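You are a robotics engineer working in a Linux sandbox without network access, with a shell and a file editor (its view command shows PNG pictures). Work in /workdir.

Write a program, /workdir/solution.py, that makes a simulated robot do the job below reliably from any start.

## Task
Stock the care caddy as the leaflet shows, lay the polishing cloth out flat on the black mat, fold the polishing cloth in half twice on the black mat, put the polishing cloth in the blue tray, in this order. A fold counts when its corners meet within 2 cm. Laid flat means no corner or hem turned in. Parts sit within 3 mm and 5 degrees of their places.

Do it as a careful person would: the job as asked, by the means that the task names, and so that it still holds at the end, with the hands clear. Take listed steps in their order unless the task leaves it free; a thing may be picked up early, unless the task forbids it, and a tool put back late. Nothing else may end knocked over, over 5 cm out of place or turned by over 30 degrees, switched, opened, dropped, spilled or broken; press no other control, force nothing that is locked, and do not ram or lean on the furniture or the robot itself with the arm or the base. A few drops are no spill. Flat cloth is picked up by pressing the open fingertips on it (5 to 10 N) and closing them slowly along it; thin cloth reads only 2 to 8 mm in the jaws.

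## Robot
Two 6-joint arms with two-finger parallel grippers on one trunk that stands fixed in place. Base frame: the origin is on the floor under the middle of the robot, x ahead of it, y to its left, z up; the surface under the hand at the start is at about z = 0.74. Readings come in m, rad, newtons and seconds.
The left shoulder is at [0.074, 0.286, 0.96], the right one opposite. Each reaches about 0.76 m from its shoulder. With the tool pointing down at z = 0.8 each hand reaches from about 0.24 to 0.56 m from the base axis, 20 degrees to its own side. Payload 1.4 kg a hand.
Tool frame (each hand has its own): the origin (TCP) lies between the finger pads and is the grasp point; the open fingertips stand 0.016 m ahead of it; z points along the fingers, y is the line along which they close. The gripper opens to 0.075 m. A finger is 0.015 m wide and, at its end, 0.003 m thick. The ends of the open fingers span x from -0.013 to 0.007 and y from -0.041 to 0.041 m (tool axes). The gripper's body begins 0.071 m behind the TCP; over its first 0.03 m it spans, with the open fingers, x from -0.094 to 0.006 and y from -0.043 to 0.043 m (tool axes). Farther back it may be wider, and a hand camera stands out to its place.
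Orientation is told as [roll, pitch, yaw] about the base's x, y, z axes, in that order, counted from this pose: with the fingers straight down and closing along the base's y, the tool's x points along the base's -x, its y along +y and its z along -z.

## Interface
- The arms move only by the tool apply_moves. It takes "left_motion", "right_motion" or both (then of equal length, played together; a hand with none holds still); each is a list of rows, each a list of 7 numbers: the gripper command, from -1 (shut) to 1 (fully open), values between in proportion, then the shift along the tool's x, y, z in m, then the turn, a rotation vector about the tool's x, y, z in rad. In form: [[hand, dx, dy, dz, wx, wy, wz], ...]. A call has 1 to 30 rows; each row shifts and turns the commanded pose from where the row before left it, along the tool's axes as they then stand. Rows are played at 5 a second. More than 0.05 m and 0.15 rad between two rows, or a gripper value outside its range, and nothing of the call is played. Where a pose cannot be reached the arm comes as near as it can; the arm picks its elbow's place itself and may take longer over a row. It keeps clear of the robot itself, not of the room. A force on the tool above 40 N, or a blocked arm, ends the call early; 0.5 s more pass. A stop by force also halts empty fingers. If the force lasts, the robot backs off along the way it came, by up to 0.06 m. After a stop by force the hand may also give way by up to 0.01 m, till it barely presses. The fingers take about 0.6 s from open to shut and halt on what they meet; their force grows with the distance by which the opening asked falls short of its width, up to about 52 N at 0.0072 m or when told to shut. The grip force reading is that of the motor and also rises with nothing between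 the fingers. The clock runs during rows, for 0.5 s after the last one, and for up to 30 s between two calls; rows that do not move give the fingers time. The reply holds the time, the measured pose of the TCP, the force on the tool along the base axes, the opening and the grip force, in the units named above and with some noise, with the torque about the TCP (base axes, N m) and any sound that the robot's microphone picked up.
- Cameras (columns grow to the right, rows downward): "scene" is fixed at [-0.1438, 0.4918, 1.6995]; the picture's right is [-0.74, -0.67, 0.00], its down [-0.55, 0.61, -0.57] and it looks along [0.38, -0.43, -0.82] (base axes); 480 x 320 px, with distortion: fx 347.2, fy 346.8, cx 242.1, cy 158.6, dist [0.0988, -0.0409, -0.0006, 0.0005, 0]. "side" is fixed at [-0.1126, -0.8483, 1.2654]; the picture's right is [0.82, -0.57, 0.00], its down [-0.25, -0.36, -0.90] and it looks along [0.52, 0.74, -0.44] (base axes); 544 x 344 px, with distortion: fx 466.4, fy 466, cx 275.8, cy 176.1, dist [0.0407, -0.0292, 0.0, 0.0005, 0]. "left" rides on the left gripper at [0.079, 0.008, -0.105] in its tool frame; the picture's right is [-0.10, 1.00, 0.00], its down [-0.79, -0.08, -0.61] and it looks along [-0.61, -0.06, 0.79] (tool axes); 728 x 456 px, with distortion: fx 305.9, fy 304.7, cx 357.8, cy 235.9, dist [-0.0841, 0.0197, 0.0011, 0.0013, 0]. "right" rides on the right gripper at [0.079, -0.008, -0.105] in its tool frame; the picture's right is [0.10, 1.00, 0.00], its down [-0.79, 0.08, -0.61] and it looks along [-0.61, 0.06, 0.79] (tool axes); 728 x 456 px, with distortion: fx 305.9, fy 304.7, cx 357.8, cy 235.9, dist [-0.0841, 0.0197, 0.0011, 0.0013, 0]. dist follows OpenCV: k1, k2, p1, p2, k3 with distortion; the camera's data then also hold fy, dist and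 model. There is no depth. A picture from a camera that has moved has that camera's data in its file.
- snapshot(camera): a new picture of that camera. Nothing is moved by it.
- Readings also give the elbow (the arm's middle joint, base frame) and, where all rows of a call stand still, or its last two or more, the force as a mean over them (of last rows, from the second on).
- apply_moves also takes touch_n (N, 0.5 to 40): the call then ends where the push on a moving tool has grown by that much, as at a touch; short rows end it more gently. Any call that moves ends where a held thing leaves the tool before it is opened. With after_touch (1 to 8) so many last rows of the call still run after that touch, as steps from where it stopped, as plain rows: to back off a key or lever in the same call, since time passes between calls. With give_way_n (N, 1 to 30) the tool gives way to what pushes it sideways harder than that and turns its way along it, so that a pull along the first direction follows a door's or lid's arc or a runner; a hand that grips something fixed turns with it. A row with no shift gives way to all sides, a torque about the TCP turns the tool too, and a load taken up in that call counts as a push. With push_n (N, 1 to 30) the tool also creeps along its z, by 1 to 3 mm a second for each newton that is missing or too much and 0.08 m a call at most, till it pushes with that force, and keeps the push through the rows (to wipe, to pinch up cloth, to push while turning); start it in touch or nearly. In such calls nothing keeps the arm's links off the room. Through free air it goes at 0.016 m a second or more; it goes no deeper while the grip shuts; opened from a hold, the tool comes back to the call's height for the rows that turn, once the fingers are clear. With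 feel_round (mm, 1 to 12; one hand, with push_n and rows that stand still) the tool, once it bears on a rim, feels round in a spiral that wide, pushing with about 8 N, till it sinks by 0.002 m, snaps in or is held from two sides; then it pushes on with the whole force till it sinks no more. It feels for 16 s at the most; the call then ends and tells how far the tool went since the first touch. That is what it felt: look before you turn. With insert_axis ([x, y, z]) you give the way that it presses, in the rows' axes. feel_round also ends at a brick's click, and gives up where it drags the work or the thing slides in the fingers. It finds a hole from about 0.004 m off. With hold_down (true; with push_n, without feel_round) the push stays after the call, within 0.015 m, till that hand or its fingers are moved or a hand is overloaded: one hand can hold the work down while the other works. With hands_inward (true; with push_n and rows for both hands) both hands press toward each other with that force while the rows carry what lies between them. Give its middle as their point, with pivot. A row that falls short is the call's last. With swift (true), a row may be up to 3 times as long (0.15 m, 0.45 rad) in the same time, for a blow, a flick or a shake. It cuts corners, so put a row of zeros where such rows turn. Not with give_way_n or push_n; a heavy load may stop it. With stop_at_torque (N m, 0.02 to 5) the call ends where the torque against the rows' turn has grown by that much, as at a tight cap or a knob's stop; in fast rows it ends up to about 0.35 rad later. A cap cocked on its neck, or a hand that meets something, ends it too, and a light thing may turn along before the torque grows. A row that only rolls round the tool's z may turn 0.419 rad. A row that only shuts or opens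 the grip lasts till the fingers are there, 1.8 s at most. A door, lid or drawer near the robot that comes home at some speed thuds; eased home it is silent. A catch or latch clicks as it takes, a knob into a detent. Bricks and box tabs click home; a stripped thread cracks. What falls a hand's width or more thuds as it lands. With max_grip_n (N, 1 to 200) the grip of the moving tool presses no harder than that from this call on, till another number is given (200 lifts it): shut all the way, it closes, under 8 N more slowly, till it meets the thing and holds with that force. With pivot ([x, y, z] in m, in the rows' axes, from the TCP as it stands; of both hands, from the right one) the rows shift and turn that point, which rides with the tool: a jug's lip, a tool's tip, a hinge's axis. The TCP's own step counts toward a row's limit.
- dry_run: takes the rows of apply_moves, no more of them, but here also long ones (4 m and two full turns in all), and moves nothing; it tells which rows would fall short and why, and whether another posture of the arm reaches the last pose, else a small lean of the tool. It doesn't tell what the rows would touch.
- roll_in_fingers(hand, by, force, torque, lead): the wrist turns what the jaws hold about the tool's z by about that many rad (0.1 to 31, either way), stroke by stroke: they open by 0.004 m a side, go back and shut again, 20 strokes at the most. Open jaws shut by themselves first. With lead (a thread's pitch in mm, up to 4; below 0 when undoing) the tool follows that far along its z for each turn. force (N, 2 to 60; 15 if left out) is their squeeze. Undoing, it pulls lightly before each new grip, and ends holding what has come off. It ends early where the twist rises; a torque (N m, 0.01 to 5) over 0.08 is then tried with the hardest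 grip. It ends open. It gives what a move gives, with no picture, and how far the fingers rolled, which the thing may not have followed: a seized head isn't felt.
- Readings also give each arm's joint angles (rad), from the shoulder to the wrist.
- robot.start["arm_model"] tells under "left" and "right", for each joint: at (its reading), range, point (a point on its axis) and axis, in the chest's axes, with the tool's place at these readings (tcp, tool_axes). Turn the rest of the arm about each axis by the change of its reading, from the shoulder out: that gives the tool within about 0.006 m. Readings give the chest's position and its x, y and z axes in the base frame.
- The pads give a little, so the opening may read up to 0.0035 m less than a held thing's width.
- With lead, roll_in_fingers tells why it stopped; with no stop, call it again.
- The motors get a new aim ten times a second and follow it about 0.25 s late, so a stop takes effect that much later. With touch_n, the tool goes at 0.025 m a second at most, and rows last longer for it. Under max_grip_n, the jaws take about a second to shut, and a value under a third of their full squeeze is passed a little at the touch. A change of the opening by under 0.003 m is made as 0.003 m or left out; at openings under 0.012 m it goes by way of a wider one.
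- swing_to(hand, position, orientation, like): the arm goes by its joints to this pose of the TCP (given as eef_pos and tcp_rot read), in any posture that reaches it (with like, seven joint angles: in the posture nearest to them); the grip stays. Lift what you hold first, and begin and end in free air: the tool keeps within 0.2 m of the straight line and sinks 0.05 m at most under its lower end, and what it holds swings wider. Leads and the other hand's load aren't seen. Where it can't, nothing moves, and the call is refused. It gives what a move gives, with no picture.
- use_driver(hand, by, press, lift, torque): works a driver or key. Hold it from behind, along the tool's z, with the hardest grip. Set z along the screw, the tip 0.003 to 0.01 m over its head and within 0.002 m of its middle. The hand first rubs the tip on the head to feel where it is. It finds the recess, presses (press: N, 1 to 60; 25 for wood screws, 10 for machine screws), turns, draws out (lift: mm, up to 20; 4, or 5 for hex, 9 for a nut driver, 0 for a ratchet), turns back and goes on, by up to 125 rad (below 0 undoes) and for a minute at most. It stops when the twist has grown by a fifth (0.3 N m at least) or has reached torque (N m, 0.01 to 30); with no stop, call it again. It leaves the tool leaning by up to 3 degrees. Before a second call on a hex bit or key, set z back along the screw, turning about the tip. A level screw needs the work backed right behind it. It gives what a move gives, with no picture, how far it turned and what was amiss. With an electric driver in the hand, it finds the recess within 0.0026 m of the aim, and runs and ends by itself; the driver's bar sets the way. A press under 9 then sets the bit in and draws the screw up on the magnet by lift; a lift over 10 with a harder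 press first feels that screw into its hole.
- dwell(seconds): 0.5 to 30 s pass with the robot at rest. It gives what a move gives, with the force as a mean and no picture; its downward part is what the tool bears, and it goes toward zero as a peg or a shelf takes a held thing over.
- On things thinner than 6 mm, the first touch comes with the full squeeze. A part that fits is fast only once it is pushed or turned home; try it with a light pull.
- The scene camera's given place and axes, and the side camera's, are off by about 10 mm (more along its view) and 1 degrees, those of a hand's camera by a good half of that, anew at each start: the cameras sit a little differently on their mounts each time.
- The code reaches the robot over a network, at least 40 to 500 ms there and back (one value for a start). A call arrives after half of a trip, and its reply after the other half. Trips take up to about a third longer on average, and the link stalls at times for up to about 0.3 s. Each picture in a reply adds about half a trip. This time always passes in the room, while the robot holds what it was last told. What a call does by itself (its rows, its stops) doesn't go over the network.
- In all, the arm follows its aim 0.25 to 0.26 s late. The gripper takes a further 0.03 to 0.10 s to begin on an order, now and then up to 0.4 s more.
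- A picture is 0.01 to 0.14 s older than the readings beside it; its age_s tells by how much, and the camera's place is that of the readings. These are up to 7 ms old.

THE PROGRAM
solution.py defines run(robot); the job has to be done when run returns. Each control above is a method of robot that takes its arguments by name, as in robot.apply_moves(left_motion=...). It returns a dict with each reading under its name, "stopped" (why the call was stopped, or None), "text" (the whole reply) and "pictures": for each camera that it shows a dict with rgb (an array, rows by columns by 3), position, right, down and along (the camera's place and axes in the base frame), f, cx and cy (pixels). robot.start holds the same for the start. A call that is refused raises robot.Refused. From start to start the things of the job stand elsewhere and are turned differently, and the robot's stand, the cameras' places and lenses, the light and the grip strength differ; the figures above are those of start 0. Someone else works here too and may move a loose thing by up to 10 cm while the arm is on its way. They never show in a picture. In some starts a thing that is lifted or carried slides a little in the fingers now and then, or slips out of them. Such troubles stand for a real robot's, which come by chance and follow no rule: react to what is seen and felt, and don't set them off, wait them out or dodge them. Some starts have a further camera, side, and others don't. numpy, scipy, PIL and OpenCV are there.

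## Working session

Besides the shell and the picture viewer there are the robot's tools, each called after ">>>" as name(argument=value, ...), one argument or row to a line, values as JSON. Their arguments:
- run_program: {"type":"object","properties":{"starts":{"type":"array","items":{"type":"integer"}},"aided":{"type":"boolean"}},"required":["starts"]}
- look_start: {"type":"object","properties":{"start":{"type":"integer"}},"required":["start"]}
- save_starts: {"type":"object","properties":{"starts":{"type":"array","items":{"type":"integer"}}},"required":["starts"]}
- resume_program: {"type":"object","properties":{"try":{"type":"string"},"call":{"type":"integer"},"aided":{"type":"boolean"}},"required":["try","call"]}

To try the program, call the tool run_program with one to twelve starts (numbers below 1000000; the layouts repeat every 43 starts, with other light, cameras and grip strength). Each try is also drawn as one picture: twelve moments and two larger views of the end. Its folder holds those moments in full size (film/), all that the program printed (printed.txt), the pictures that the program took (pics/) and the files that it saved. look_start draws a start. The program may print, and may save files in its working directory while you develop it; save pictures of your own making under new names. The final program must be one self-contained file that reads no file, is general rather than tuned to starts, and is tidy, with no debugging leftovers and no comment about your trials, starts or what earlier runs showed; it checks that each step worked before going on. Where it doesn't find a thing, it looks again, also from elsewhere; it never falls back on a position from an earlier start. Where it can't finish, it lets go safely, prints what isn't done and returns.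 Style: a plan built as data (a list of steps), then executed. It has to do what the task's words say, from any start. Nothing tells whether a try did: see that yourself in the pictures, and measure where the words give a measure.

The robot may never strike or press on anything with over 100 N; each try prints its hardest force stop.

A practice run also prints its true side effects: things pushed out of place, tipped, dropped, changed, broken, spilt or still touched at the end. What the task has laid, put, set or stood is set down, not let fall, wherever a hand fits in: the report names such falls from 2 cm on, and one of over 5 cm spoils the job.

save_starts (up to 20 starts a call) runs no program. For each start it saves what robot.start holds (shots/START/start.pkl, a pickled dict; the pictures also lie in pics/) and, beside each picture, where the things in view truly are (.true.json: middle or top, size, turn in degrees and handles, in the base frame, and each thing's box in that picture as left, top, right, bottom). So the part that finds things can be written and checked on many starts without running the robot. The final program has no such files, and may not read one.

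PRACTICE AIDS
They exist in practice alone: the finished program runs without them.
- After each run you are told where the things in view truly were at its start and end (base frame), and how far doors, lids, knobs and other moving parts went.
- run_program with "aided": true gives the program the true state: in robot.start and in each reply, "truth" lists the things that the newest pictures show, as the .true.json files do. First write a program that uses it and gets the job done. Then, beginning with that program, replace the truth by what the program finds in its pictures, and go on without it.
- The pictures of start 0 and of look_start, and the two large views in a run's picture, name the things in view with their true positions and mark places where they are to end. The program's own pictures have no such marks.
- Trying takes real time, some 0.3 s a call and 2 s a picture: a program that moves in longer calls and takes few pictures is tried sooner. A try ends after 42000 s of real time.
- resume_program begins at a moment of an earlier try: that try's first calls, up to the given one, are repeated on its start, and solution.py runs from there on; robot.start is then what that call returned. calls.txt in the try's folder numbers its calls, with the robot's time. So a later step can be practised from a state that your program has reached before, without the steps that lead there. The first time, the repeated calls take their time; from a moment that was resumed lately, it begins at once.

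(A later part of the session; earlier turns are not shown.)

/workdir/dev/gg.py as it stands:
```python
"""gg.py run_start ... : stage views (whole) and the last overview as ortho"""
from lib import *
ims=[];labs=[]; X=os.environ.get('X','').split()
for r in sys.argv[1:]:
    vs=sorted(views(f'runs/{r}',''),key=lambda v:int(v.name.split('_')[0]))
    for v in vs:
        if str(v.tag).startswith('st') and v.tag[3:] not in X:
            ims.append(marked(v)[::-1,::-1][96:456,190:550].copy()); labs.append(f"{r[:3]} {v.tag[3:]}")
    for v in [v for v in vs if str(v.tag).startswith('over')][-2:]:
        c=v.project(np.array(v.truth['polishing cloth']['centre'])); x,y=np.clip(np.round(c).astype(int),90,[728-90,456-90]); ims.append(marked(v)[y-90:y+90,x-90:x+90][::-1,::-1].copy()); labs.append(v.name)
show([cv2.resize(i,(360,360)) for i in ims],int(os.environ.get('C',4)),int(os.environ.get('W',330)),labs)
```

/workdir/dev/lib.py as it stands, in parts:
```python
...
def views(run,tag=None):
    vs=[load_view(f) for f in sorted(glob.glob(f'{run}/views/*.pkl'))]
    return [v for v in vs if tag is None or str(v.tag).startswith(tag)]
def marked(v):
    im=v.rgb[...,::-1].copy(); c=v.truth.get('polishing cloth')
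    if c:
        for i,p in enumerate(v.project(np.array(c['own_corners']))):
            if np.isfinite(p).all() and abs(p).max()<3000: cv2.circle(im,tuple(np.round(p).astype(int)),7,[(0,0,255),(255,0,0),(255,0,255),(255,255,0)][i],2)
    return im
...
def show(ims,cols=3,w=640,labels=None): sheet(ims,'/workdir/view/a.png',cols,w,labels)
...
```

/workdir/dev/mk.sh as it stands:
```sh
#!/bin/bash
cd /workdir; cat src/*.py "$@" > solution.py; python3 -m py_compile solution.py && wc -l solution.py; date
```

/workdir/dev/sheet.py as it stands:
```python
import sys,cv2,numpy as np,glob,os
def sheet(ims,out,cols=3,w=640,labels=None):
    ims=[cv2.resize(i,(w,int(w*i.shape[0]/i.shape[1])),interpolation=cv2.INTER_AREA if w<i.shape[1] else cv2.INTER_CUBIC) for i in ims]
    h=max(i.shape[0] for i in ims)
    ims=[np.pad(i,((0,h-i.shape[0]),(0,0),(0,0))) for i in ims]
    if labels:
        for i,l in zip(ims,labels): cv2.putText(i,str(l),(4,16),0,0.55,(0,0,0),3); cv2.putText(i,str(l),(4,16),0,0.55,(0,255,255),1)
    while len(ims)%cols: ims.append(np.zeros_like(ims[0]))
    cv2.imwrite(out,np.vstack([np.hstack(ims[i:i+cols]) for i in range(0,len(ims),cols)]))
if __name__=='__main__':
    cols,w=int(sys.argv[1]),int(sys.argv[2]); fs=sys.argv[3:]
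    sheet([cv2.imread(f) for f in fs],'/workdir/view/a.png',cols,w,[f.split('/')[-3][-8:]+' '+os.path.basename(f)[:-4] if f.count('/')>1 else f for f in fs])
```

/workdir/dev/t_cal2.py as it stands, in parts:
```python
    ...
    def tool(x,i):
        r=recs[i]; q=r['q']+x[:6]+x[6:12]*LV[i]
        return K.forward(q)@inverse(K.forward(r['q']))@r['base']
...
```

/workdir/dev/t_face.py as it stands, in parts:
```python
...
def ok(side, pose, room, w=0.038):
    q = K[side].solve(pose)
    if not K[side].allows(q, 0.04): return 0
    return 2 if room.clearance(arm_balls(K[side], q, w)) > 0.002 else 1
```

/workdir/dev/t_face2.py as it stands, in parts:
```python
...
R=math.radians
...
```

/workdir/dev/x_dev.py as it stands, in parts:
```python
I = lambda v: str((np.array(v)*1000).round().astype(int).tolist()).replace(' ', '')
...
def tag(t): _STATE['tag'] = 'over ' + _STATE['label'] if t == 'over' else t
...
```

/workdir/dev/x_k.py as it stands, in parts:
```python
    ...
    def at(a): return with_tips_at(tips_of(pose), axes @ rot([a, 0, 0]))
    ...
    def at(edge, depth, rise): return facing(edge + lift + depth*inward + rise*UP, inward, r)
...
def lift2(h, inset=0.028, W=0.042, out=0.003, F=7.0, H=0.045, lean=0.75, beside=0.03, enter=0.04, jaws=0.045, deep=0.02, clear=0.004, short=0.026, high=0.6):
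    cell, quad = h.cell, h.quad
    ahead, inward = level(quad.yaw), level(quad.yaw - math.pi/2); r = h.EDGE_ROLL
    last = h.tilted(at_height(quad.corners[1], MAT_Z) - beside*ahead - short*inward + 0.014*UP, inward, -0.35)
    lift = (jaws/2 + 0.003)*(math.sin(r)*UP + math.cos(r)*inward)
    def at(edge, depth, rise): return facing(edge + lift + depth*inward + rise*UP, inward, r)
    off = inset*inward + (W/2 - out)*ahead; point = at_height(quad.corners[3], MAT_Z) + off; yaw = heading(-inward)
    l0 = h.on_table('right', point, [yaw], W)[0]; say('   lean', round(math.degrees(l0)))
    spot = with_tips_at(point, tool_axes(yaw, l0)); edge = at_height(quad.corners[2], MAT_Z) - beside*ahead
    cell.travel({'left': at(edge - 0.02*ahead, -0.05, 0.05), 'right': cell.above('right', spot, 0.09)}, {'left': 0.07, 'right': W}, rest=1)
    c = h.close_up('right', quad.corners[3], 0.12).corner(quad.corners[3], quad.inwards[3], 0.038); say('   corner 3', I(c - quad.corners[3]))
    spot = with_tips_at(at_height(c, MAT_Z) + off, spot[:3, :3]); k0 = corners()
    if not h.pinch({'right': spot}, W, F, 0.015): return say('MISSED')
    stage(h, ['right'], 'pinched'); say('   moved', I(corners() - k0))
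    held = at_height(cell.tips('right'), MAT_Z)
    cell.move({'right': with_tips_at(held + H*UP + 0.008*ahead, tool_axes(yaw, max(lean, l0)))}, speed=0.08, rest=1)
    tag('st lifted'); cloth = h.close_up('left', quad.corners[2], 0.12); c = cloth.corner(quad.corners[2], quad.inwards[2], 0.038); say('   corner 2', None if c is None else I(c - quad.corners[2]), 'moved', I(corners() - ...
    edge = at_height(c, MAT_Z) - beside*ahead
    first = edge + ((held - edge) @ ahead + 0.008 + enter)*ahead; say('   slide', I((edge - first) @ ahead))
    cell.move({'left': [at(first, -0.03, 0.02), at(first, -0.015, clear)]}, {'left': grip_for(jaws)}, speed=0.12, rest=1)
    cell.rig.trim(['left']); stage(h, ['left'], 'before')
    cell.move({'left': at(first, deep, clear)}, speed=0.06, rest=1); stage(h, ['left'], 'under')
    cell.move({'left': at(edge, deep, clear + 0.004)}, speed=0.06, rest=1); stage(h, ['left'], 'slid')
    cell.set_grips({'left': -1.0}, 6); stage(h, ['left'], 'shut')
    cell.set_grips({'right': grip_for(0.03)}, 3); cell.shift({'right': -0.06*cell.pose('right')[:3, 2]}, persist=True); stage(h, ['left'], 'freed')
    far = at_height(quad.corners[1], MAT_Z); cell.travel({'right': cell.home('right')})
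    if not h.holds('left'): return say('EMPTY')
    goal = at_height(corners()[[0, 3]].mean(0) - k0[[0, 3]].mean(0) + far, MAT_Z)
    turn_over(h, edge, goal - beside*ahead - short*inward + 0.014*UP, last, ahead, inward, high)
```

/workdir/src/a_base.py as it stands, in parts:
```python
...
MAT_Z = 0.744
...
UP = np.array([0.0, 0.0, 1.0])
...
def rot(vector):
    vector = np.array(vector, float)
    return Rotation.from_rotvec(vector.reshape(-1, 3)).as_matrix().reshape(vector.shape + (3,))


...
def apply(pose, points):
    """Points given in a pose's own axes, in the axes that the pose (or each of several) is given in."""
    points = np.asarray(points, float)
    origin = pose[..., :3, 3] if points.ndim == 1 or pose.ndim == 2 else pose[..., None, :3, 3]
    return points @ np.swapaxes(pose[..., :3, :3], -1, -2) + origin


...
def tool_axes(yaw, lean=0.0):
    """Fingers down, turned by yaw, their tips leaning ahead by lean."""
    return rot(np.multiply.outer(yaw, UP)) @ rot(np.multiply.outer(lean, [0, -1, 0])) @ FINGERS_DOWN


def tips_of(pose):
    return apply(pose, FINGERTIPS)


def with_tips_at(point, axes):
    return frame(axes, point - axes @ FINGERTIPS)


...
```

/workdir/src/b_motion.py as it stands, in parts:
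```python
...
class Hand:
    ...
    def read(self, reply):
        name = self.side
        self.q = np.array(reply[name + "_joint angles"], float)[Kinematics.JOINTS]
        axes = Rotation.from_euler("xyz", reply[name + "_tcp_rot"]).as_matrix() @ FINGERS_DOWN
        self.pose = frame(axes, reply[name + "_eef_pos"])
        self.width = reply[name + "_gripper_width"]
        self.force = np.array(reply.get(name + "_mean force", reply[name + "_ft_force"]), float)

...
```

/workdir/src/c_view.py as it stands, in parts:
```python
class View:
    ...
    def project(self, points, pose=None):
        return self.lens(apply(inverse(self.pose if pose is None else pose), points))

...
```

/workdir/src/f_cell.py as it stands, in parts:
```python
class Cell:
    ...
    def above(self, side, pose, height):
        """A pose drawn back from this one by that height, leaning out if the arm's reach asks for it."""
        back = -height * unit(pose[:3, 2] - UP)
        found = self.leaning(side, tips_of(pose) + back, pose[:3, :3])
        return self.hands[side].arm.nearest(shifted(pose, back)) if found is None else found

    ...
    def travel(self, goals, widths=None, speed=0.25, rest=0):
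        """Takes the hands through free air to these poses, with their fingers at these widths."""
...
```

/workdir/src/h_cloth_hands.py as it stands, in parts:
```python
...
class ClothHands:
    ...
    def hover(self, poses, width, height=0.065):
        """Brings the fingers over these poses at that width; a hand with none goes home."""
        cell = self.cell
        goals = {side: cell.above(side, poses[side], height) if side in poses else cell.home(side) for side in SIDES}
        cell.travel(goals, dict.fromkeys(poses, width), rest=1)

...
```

>>> resume_program(
  try="135_start5",
  call=155,
  aided=true,
)

```text
start 5: the program ran to its end; ended at 306 s after 15 calls; force stops 0; side effects: none; picture: runs/142_start5/film.png
truly, at the start (base frame, m): floor oil bottle middle [0.219, -0.456, 0.79], turned -174.0 degrees; beeswax jar middle [0.288, -0.432, 0.76], turned 9.0 degrees; felt buffer middle [0.3, -0.551, 0.764], turned -9.0 degrees; light stain pot middle [0.24, -0.352, 0.763], turned -49.0 degrees; dark stain pot middle [0.279, -0.297, 0.763], turned -172.0 degrees; polishing cloth middle [0.47, 0.301, 0.76], its own corners [[0.431, 0.285, 0.741], [0.487, 0.192, 0.741], [0.421, 0.252, 0.747], [0.538, 0.385, 0.743]], 22% lying open; black mat top [0.353, -0.07, 0.744], turned -90.0 degrees; tray top [0.283, 0.285, 0.744], turned -92.0 degrees; care caddy middle [0.423, -0.395, 0.753], turned -90.0 degrees; blue tray middle [0.283, 0.285, 0.75], turned -92.0 degrees; leaflet middle [0.679, -0.193, 0.873], turned -100.0 degrees
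truly, at the end (base frame, m): floor oil bottle middle [0.219, -0.456, 0.79], turned -174.0 degrees; beeswax jar middle [0.288, -0.432, 0.76], turned 9.0 degrees; felt buffer middle [0.3, -0.551, 0.764], turned -9.0 degrees; light stain pot middle [0.24, -0.352, 0.763], turned -49.0 degrees; dark stain pot middle [0.279, -0.297, 0.763], turned -172.0 degrees; polishing cloth middle [0.36, -0.052, 0.746], its own corners [[0.422, -0.196, 0.751], [0.433, 0.088, 0.745], [0.423, 0.09, 0.746], [0.426, -0.196, 0.753]], 50% lying open; black mat top [0.353, -0.07, 0.744], turned -90.0 degrees; tray top [0.283, 0.285, 0.744], turned -92.0 degrees; blue tray middle [0.283, 0.285, 0.75], turned -92.0 degrees; care caddy middle [0.423, -0.395, 0.753], turned -90.0 degrees
```

```bash
cd /workdir; cat runs/142_start5/log.txt | cut -c1-260; C=4 W=360 ./py dev/gg.py 142_start5
```

```text
[158 t280.7 r8] STATE Fr open 0.5 area 0.0421 sides [146,289,142,291] fill 0.984 dent 1 yaw -0 box [146,293] mat 1 MEET {21:10,30:4} z [7,1,2,9]
[158 t280.7 r8]    lean 0
[160 t286.6 r16]    corner 3 [-4,2,0]
[161 t288.9 r18]    note apply_moves {} {'right hand out of reach, approached as far as the arm can': 'row 3 (row 3: the arm would meet the other arm; short by 0.01 m and 0.0 rad)'}
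[162 t290.1 r20]    note apply_moves {} {'right hand out of reach, approached as far as the arm can': 'row 1 (row 1: the arm would meet the other arm; short by 0.019 m and 0.017 rad)'}
[163 t291.3 r21]    note apply_moves {} {'right hand out of reach, approached as far as the arm can': 'row 1 (row 1: the arm would meet the other arm; short by 0.02 m and 0.017 rad)'}
[164 t292.5 r24]    note apply_moves {} {'right hand out of reach, approached as far as the arm can': 'row 1 (row 1: the arm would meet the other arm; short by 0.018 m and 0.017 rad)'}
[166 t296.0 r28]    note apply_moves {} {'right hand out of reach, approached as far as the arm can': 'row 1 (row 1: the arm would meet the other arm; short by 0.018 m and 0.017 rad)'}
[166 t296.0 r28] MISSED
[170 t304.4 r42] STATE Gr open 0.5 area 0.0421 sides [146,290,142,290] fill 0.985 dent 1 yaw -0 box [146,293] mat 1 MEET {21:10,30:4} z [7,1,2,9]
[170 t304.4 r42] END
```

View /workdir/view/a.png

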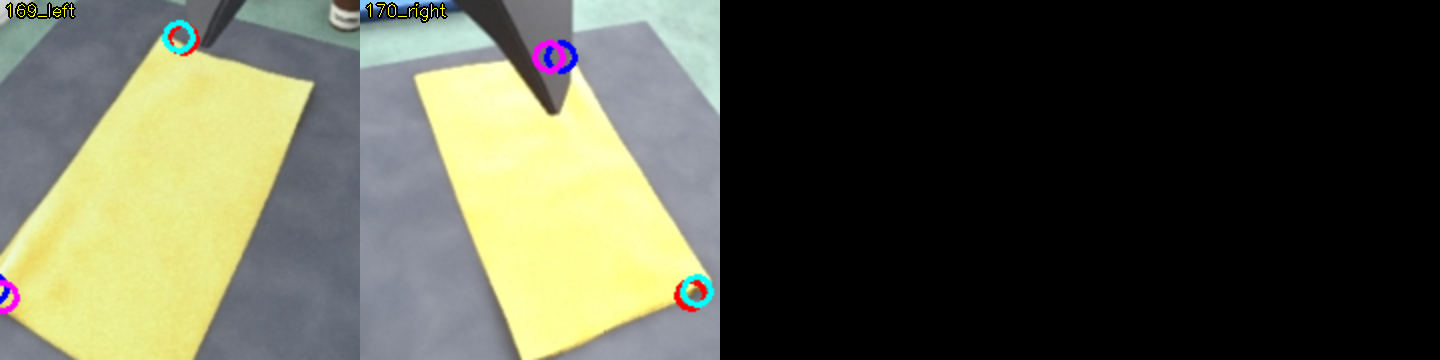

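```bash
cd /workdir; python3 - <<'E'
p='dev/x_k.py'; s=open(p).read()
s=s.replace("""    cell.travel({'left': at(edge - 0.02*ahead, -0.05, 0.05), 'right': cell.above('right', spot, 0.09)}, {'left': 0.07, 'right': W}, rest=1)
""","""    h.hover({'right': spot}, W, 0.09)
""")
s=s.replace("""    tag('st lifted'); cloth""","""    cell.travel({'left': at(edge - 0.03*ahead, -0.05, 0.05)}, {'left': 0.07}, rest=1)
    tag('st lifted'); cloth""")
open(p,'w').write(s)
E
echo "143 135_start5 155 look('F');lift2(h);look('G')" >> dev/resume.txt; dev/mk.sh dev/hooks.py dev/x_dev.py dev/x_k.py
```

```text
2968 solution.py
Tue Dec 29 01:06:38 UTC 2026
```

>>> resume_program(
  try="135_start5",
  call=155,
  aided=true,
)

```text
start 5: the program ran to its end; ended at 356 s after 41 calls; force stops 0; side effects: none; picture: runs/143_start5/film.png
truly, at the start (base frame, m): floor oil bottle middle [0.219, -0.456, 0.79], turned -174.0 degrees; beeswax jar middle [0.288, -0.432, 0.76], turned 9.0 degrees; felt buffer middle [0.3, -0.551, 0.764], turned -9.0 degrees; light stain pot middle [0.24, -0.352, 0.763], turned -49.0 degrees; dark stain pot middle [0.279, -0.297, 0.763], turned -172.0 degrees; polishing cloth middle [0.47, 0.301, 0.76], its own corners [[0.431, 0.285, 0.741], [0.487, 0.192, 0.741], [0.421, 0.252, 0.747], [0.538, 0.385, 0.743]], 22% lying open; black mat top [0.353, -0.07, 0.744], turned -90.0 degrees; tray top [0.283, 0.285, 0.744], turned -92.0 degrees; care caddy middle [0.423, -0.395, 0.753], turned -90.0 degrees; blue tray middle [0.283, 0.285, 0.75], turned -92.0 degrees; leaflet middle [0.679, -0.193, 0.873], turned -100.0 degrees
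truly, at the end (base frame, m): floor oil bottle middle [0.219, -0.456, 0.79], turned -174.0 degrees; beeswax jar middle [0.288, -0.432, 0.76], turned 9.0 degrees; felt buffer middle [0.3, -0.551, 0.764], turned -9.0 degrees; light stain pot middle [0.24, -0.352, 0.763], turned -49.0 degrees; dark stain pot middle [0.279, -0.297, 0.763], turned -172.0 degrees; polishing cloth middle [0.361, -0.14, 0.748], its own corners [[0.414, -0.197, 0.745], [0.436, -0.217, 0.749], [0.436, -0.22, 0.747], [0.418, -0.198, 0.746]], 29% lying open; black mat top [0.353, -0.07, 0.744], turned -90.0 degrees; tray top [0.283, 0.285, 0.744], turned -92.0 degrees; blue tray middle [0.283, 0.285, 0.75], turned -92.0 degrees; care caddy middle [0.423, -0.395, 0.753], turned -90.0 degrees
```

```bash
cd /workdir; cat runs/143_start5/log.txt | cut -c1-260; C=4 W=360 ./py dev/gg.py 143_start5
```

```text
[158 t280.9 r9] STATE Fr open 0.5 area 0.0421 sides [146,289,142,291] fill 0.987 dent 1 yaw -0 box [146,292] mat 1 MEET {21:10,30:4} z [7,1,2,9]
[158 t280.9 r9]    lean 0
[160 t286.9 r17]    corner 3 [-4,2,0]
[168 t304.2 r135]    ST pinched 0:[106,-264,7] 1:[109,22,1] 2:[102,24,2] 3:[110,-264,8] z 11 w [66] top 19 F [ 0. -0. -0.]
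[168 t304.2 r135]    moved [[-1,4,0],[-9,6,0],[-6,6,0],[-1,4,-1]]
[171 t311.1 r188]    corner 2 [-10,-3,0] moved [[-2,8,-1],[-15,11,0],[-12,10,1],[-3,8,-1]]
[171 t311.1 r188]    slide 37
[176 t317.2 r230]    ST before 0:[58,-283,6] 1:[56,4,1] 2:[49,5,3] 3:[61,-283,8] z 25 w [445] top 63 F [ 1.  0. -0.]
[178 t319.8 r245]    ST under 0:[58,-247,7] 1:[56,40,1] 2:[49,41,3] 3:[61,-247,8] z 25 w [445] top 63 F [-1.  0.  1.]
[180 t322.5 r263]    ST slid 0:[19,-247,7] 1:[24,32,23] 2:[23,34,26] 3:[22,-247,8] z 29 w [445] top 63 F [-1.  0.  1.]
[182 t325.6 r284]    ST shut 0:[18,-247,7] 1:[23,21,44] 2:[22,23,47] 3:[21,-247,8] z 29 w [24] top 63 F [-1.  0.  1.]
[185 t329.7 r313]    ST freed 0:[18,-248,7] 1:[23,21,43] 2:[23,22,47] 3:[21,-248,9] z 29 w [24] top 47 F [-1. -0.  1.]
[188 t340.4 r387]    ST top 0:[14,-131,7] 1:[29,-4,106] 2:[29,-6,106] 3:[17,-131,9] z 79 w [24] top 108 F [-3.  2. -1.]
[190 t344.1 r419]    ST placed 0:[3,-29,4] 1:[25,8,38] 2:[26,6,39] 3:[6,-29,6] z 14 w [24] top 42 F [ 2. -2.  3.]
[196 t354.3 r465] STATE Gr open 0.29 area 0.0234 sides [150,154,157,150] fill 0.918 dent 14 yaw 2 box [163,156] mat 1 at [[-12,11,1],[10,-9,5],[10,-12,3],[-8,10,2]] MAX 32 xy 32
[196 t354.3 r465] END
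```

View /workdir/view/a.png

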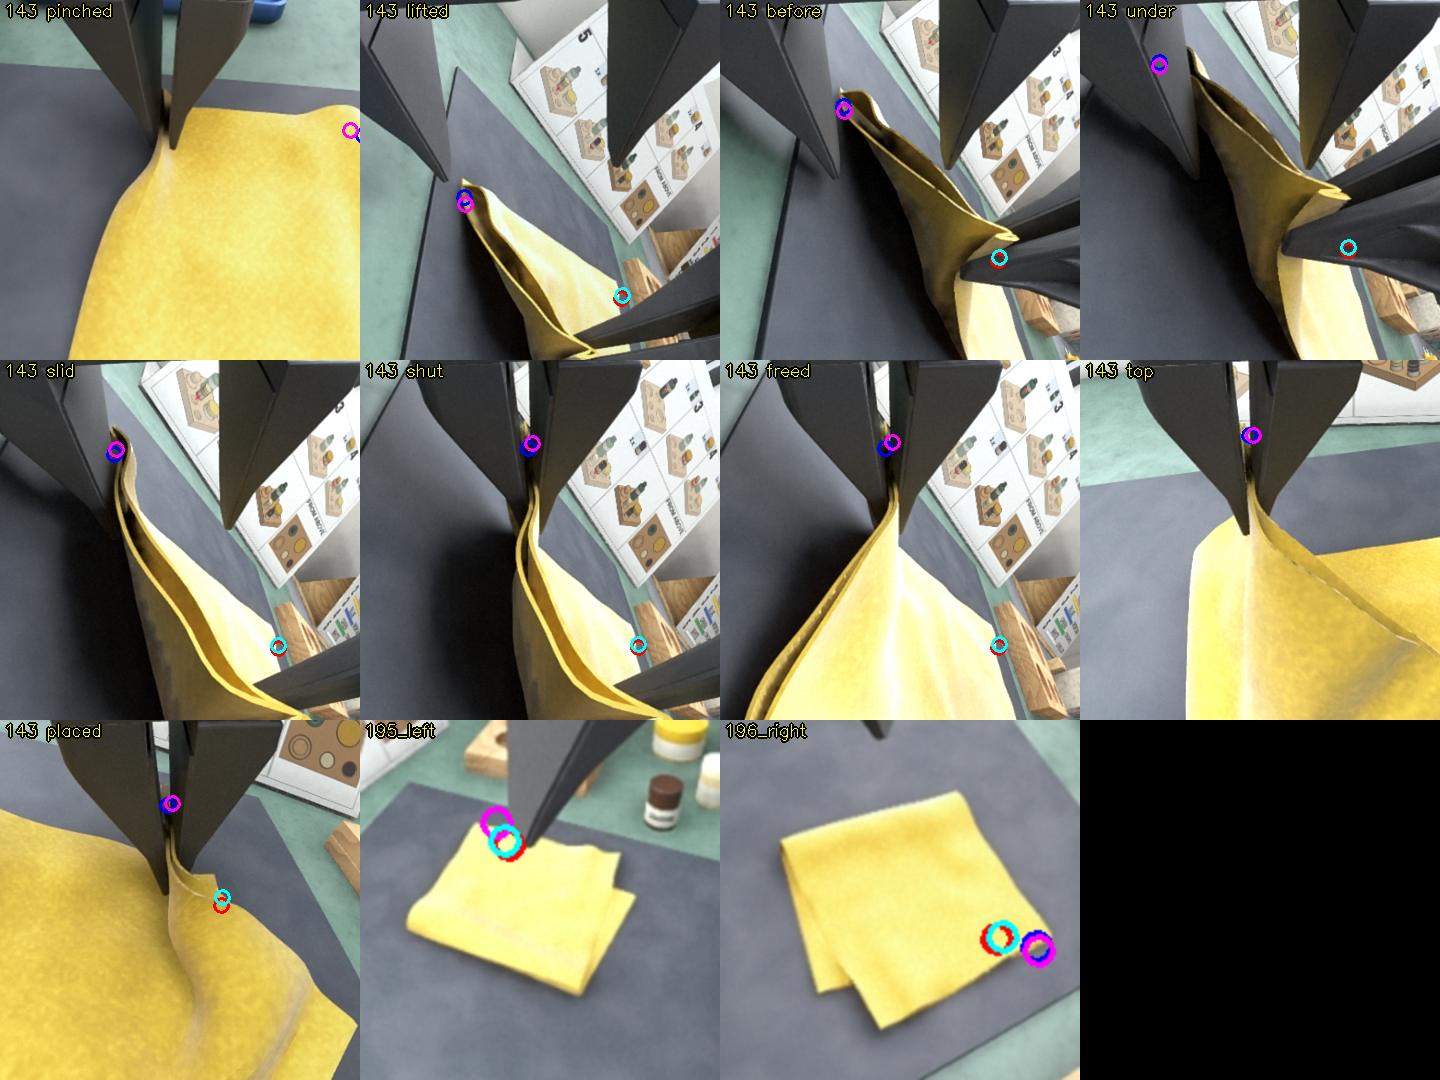

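```bash
cd /workdir; cat > dev/jw.py <<'E'
"""jw.py run ... : the jaw plane (tool y=0), rectified; and whole views"""
from lib import *
ims=[];labs=[]; T=os.environ.get('T','shut freed top placed').split()
for r in sys.argv[1:]:
  for v in sorted(views('runs/'+r,'st'),key=lambda v:int(v.name.split('_')[0])):
    if v.tag[3:] in T:
        im=(255*(v.rgb[::-1,::-1,::-1]/255.)**0.6).astype(np.uint8)
        c=cv2.resize(im[140:290,315:415],None,fx=4,fy=4,interpolation=cv2.INTER_CUBIC)
        for d in range(0,60,10):
            p=v.project(apply(v.tool,[0.007,0,0.016-d/1000])); x,y=(727-p[0]-315+.5)*4,(455-p[1]-140+.5)*4; cv2.line(c,(int(x)+40,int(y)),(int(x)+60,int(y)),(0,0,255)); cv2.putText(c,str(d),(int(x)+62,int(y)+4),0,0.5,(0,0,255))
        ims.append(c); labs.append(r[:3]+r[9:]+' '+v.tag[3:])
show(ims,int(os.environ.get('C',4)),int(os.environ.get('W',360)),labs)
E
./py dev/jw.py 143_start5; cp view/a.png view/b.png; cat > /tmp/w.py <<'E'
import sys; sys.path.insert(0,'/workdir/dev')
from lib import *
vs=[v for v in views('runs/143_start5','st') if v.tag[3:] in ('lifted','top','placed','freed')]
show([marked(v)[::-1,::-1].copy() for v in vs],2,728,[v.tag for v in vs])
E
./py /tmp/w.py
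```

```text
(no output)
```

View /workdir/view/b.png

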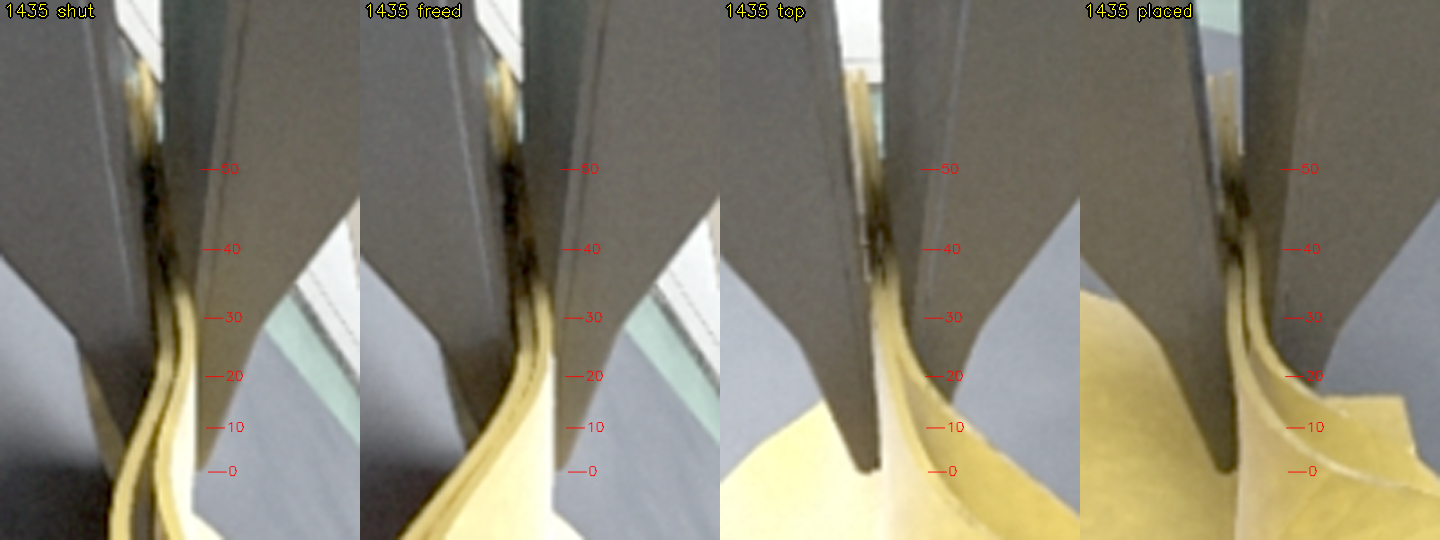

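View /workdir/view/a.png

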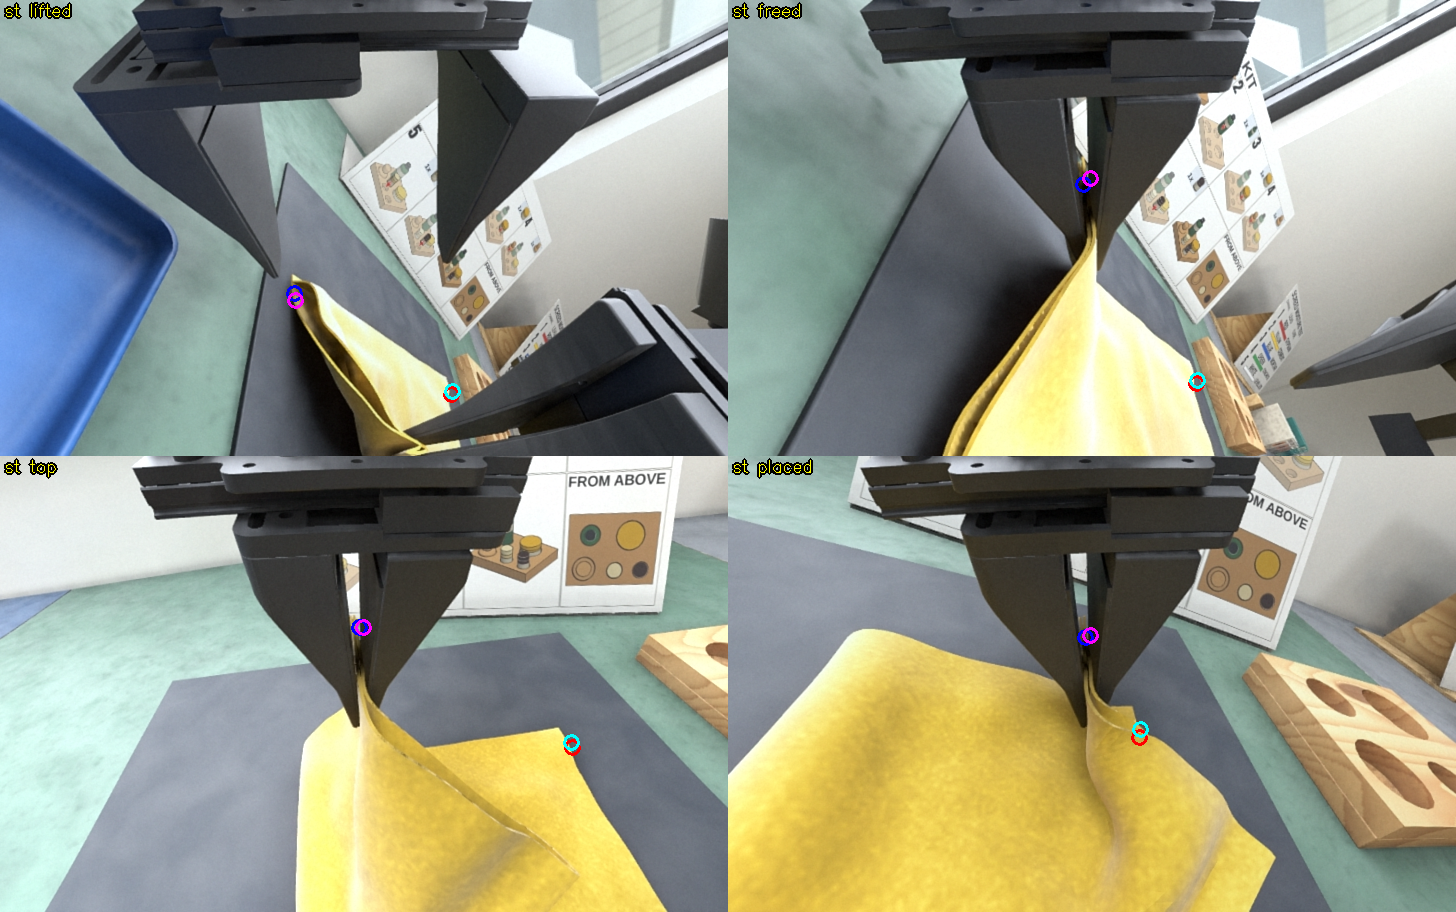

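```bash
cd /workdir; cat > dev/t_end.py <<'E'
from t_face2 import *
Y=np.array([0,1.,0])
def fac(point,inward,roll,lean=0.17,yaw=0.0): return with_tips_at(point, rot(np.multiply.outer(roll, np.cross(inward, UP))) @ tool_axes(yaw, lean))
for m in sorted(rooms):
    room=rooms[m]; xe=max(m[0]-0.135,0.31); o=f'{m} xe {xe:.3f}'
    for side,sg in (('left',1),('right',-1)):
        cy=np.clip(sg*0.06,m[1]-0.03,m[1]+0.03); inw=-sg*Y; W=0.045
        good=[]
        for r in range(30,70,5):
          for lean in (0.17,0,0.35):
            lift=(W/2+0.003)*(math.sin(R(r))*UP+math.cos(R(r))*inw)
            if all(ok(side,fac(np.array([xe+dx,cy+sg*0.142,MAT_Z])+lift+d*inw+0.004*UP,inw,R(r),lean),room,W)==2 for dx in (0.055,0.10) for d in (-0.02,0.02)): good.append(r)
        o+=f' | {side} grip {max(good) if good else "-"} end'
        end=np.array([xe+0.115,cy-sg*0.118,MAT_Z+0.014])
        for lean in (0,10,20,30,40):
            rel=[r for r in range(-45,60,5) if all(ok(side,fac(end+z*UP,inw,R(r),R(lean)),room,0.02)==2 for z in (0,0.03))]
            o+=f" {min(rel) if rel else '-':>3}"
    print(o)
E
./py dev/t_end.py; ./py - <<'E'
import sys; sys.path.insert(0,'/workdir/dev')
from lib import *
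for v in views('runs/143_start5','st'): print(v.tag, I(tips_of(v.tool)) if 0 else tips_of(v.tool).round(3), v.tool[:3,2].round(2), v.tool[:3,1].round(2))
E
```

```text
[[-2.58  3.02]
 [-1.54  2.06]
 [ 0.5   3.05]
 [-1.54  1.54]
 [ 0.03  3.11]
 [-2.06  2.06]]
(0.353, -0.12) xe 0.310 | left grip 60 end  45  30  25  15  10 | right grip 55 end   5 -10 -20 -25 -40
(0.353, -0.07) xe 0.310 | left grip 60 end  30  20  10   5  -5 | right grip 40 end  10   0 -10 -20 -30
(0.353, -0.02) xe 0.310 | left grip 60 end  20  10   0  -5 -15 | right grip - end  10   0 -10 -15 -25
(0.353, 0.03) xe 0.310 | left grip 45 end  10   0 -10 -20 -30 | right grip - end  25  10   5  -5 -15
(0.353, 0.08) xe 0.310 | left grip 60 end  10   0 -10 -20 -30 | right grip - end  35  25  15   5   0
(0.353, 0.13) xe 0.310 | left grip 65 end   0 -10 -20 -30 -35 | right grip - end  45  35  25  20  15
(0.403, -0.12) xe 0.310 | left grip 55 end  45  30  25  15  10 | right grip 55 end   5 -10 -20 -25 -40
(0.403, -0.07) xe 0.310 | left grip 45 end  30  20  10   5  -5 | right grip 45 end  10   0 -10 -20 -30
(0.403, -0.02) xe 0.310 | left grip 55 end  20  10   0  -5 -15 | right grip 30 end  10   0 -10 -15 -25
(0.403, 0.03) xe 0.310 | left grip 55 end  10   0 -10 -20 -30 | right grip 30 end  25  10   5  -5 -15
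(0.403, 0.08) xe 0.310 | left grip 65 end  10   0 -10 -20 -30 | right grip 30 end  35  25  15   5   0
(0.453, -0.12) xe 0.318 | left grip 50 end  45  35  25  20  10 | right grip 55 end   5  -5 -15 -25 -35
(0.453, -0.07) xe 0.318 | left grip 55 end  35  20  15   5   0 | right grip 50 end  10   0 -10 -20 -30
(0.453, -0.02) xe 0.318 | left grip 45 end  25  10   0  -5 -15 | right grip 50 end  15   5  -5 -15 -25
(0.453, 0.03) xe 0.318 | left grip 60 end  10   0 -10 -20 -30 | right grip 50 end  25  15   5  -5 -10
(0.503, -0.02) xe 0.368 | left grip 55 end  40  25  15   5  -5 | right grip 50 end  30  15   5  -5 -20
(0.503, 0.08) xe 0.368 | left grip 60 end  30  15   0 -10 -20 | right grip 50 end  55  35  25  15  10
st pinched [0.316 0.072 0.755] [ 0.01 -0.01 -1.  ] [-1.    0.01 -0.01]
st lifted [0.383 0.135 0.817] [ 0.18 -0.85 -0.5 ] [-0.    0.51 -0.86]
st before [0.362 0.095 0.771] [ 0.17 -0.85 -0.49] [-0.    0.5  -0.87]
st under [0.363 0.06  0.772] [ 0.17 -0.85 -0.49] [ 0.    0.5  -0.87]
st slid [0.402 0.06  0.775] [ 0.18 -0.85 -0.49] [ 0.01  0.5  -0.86]
st shut [0.402 0.06  0.775] [ 0.18 -0.85 -0.49] [ 0.01  0.5  -0.86]
st freed [0.402 0.06  0.775] [ 0.18 -0.85 -0.49] [ 0.01  0.5  -0.86]
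st top [ 0.406 -0.059  0.823] [ 0.18  0.08 -0.98] [-0.01  1.    0.08]
st placed [ 0.418 -0.161  0.759] [ 0.2  -0.34 -0.92] [ 0.    0.94 -0.34]
```

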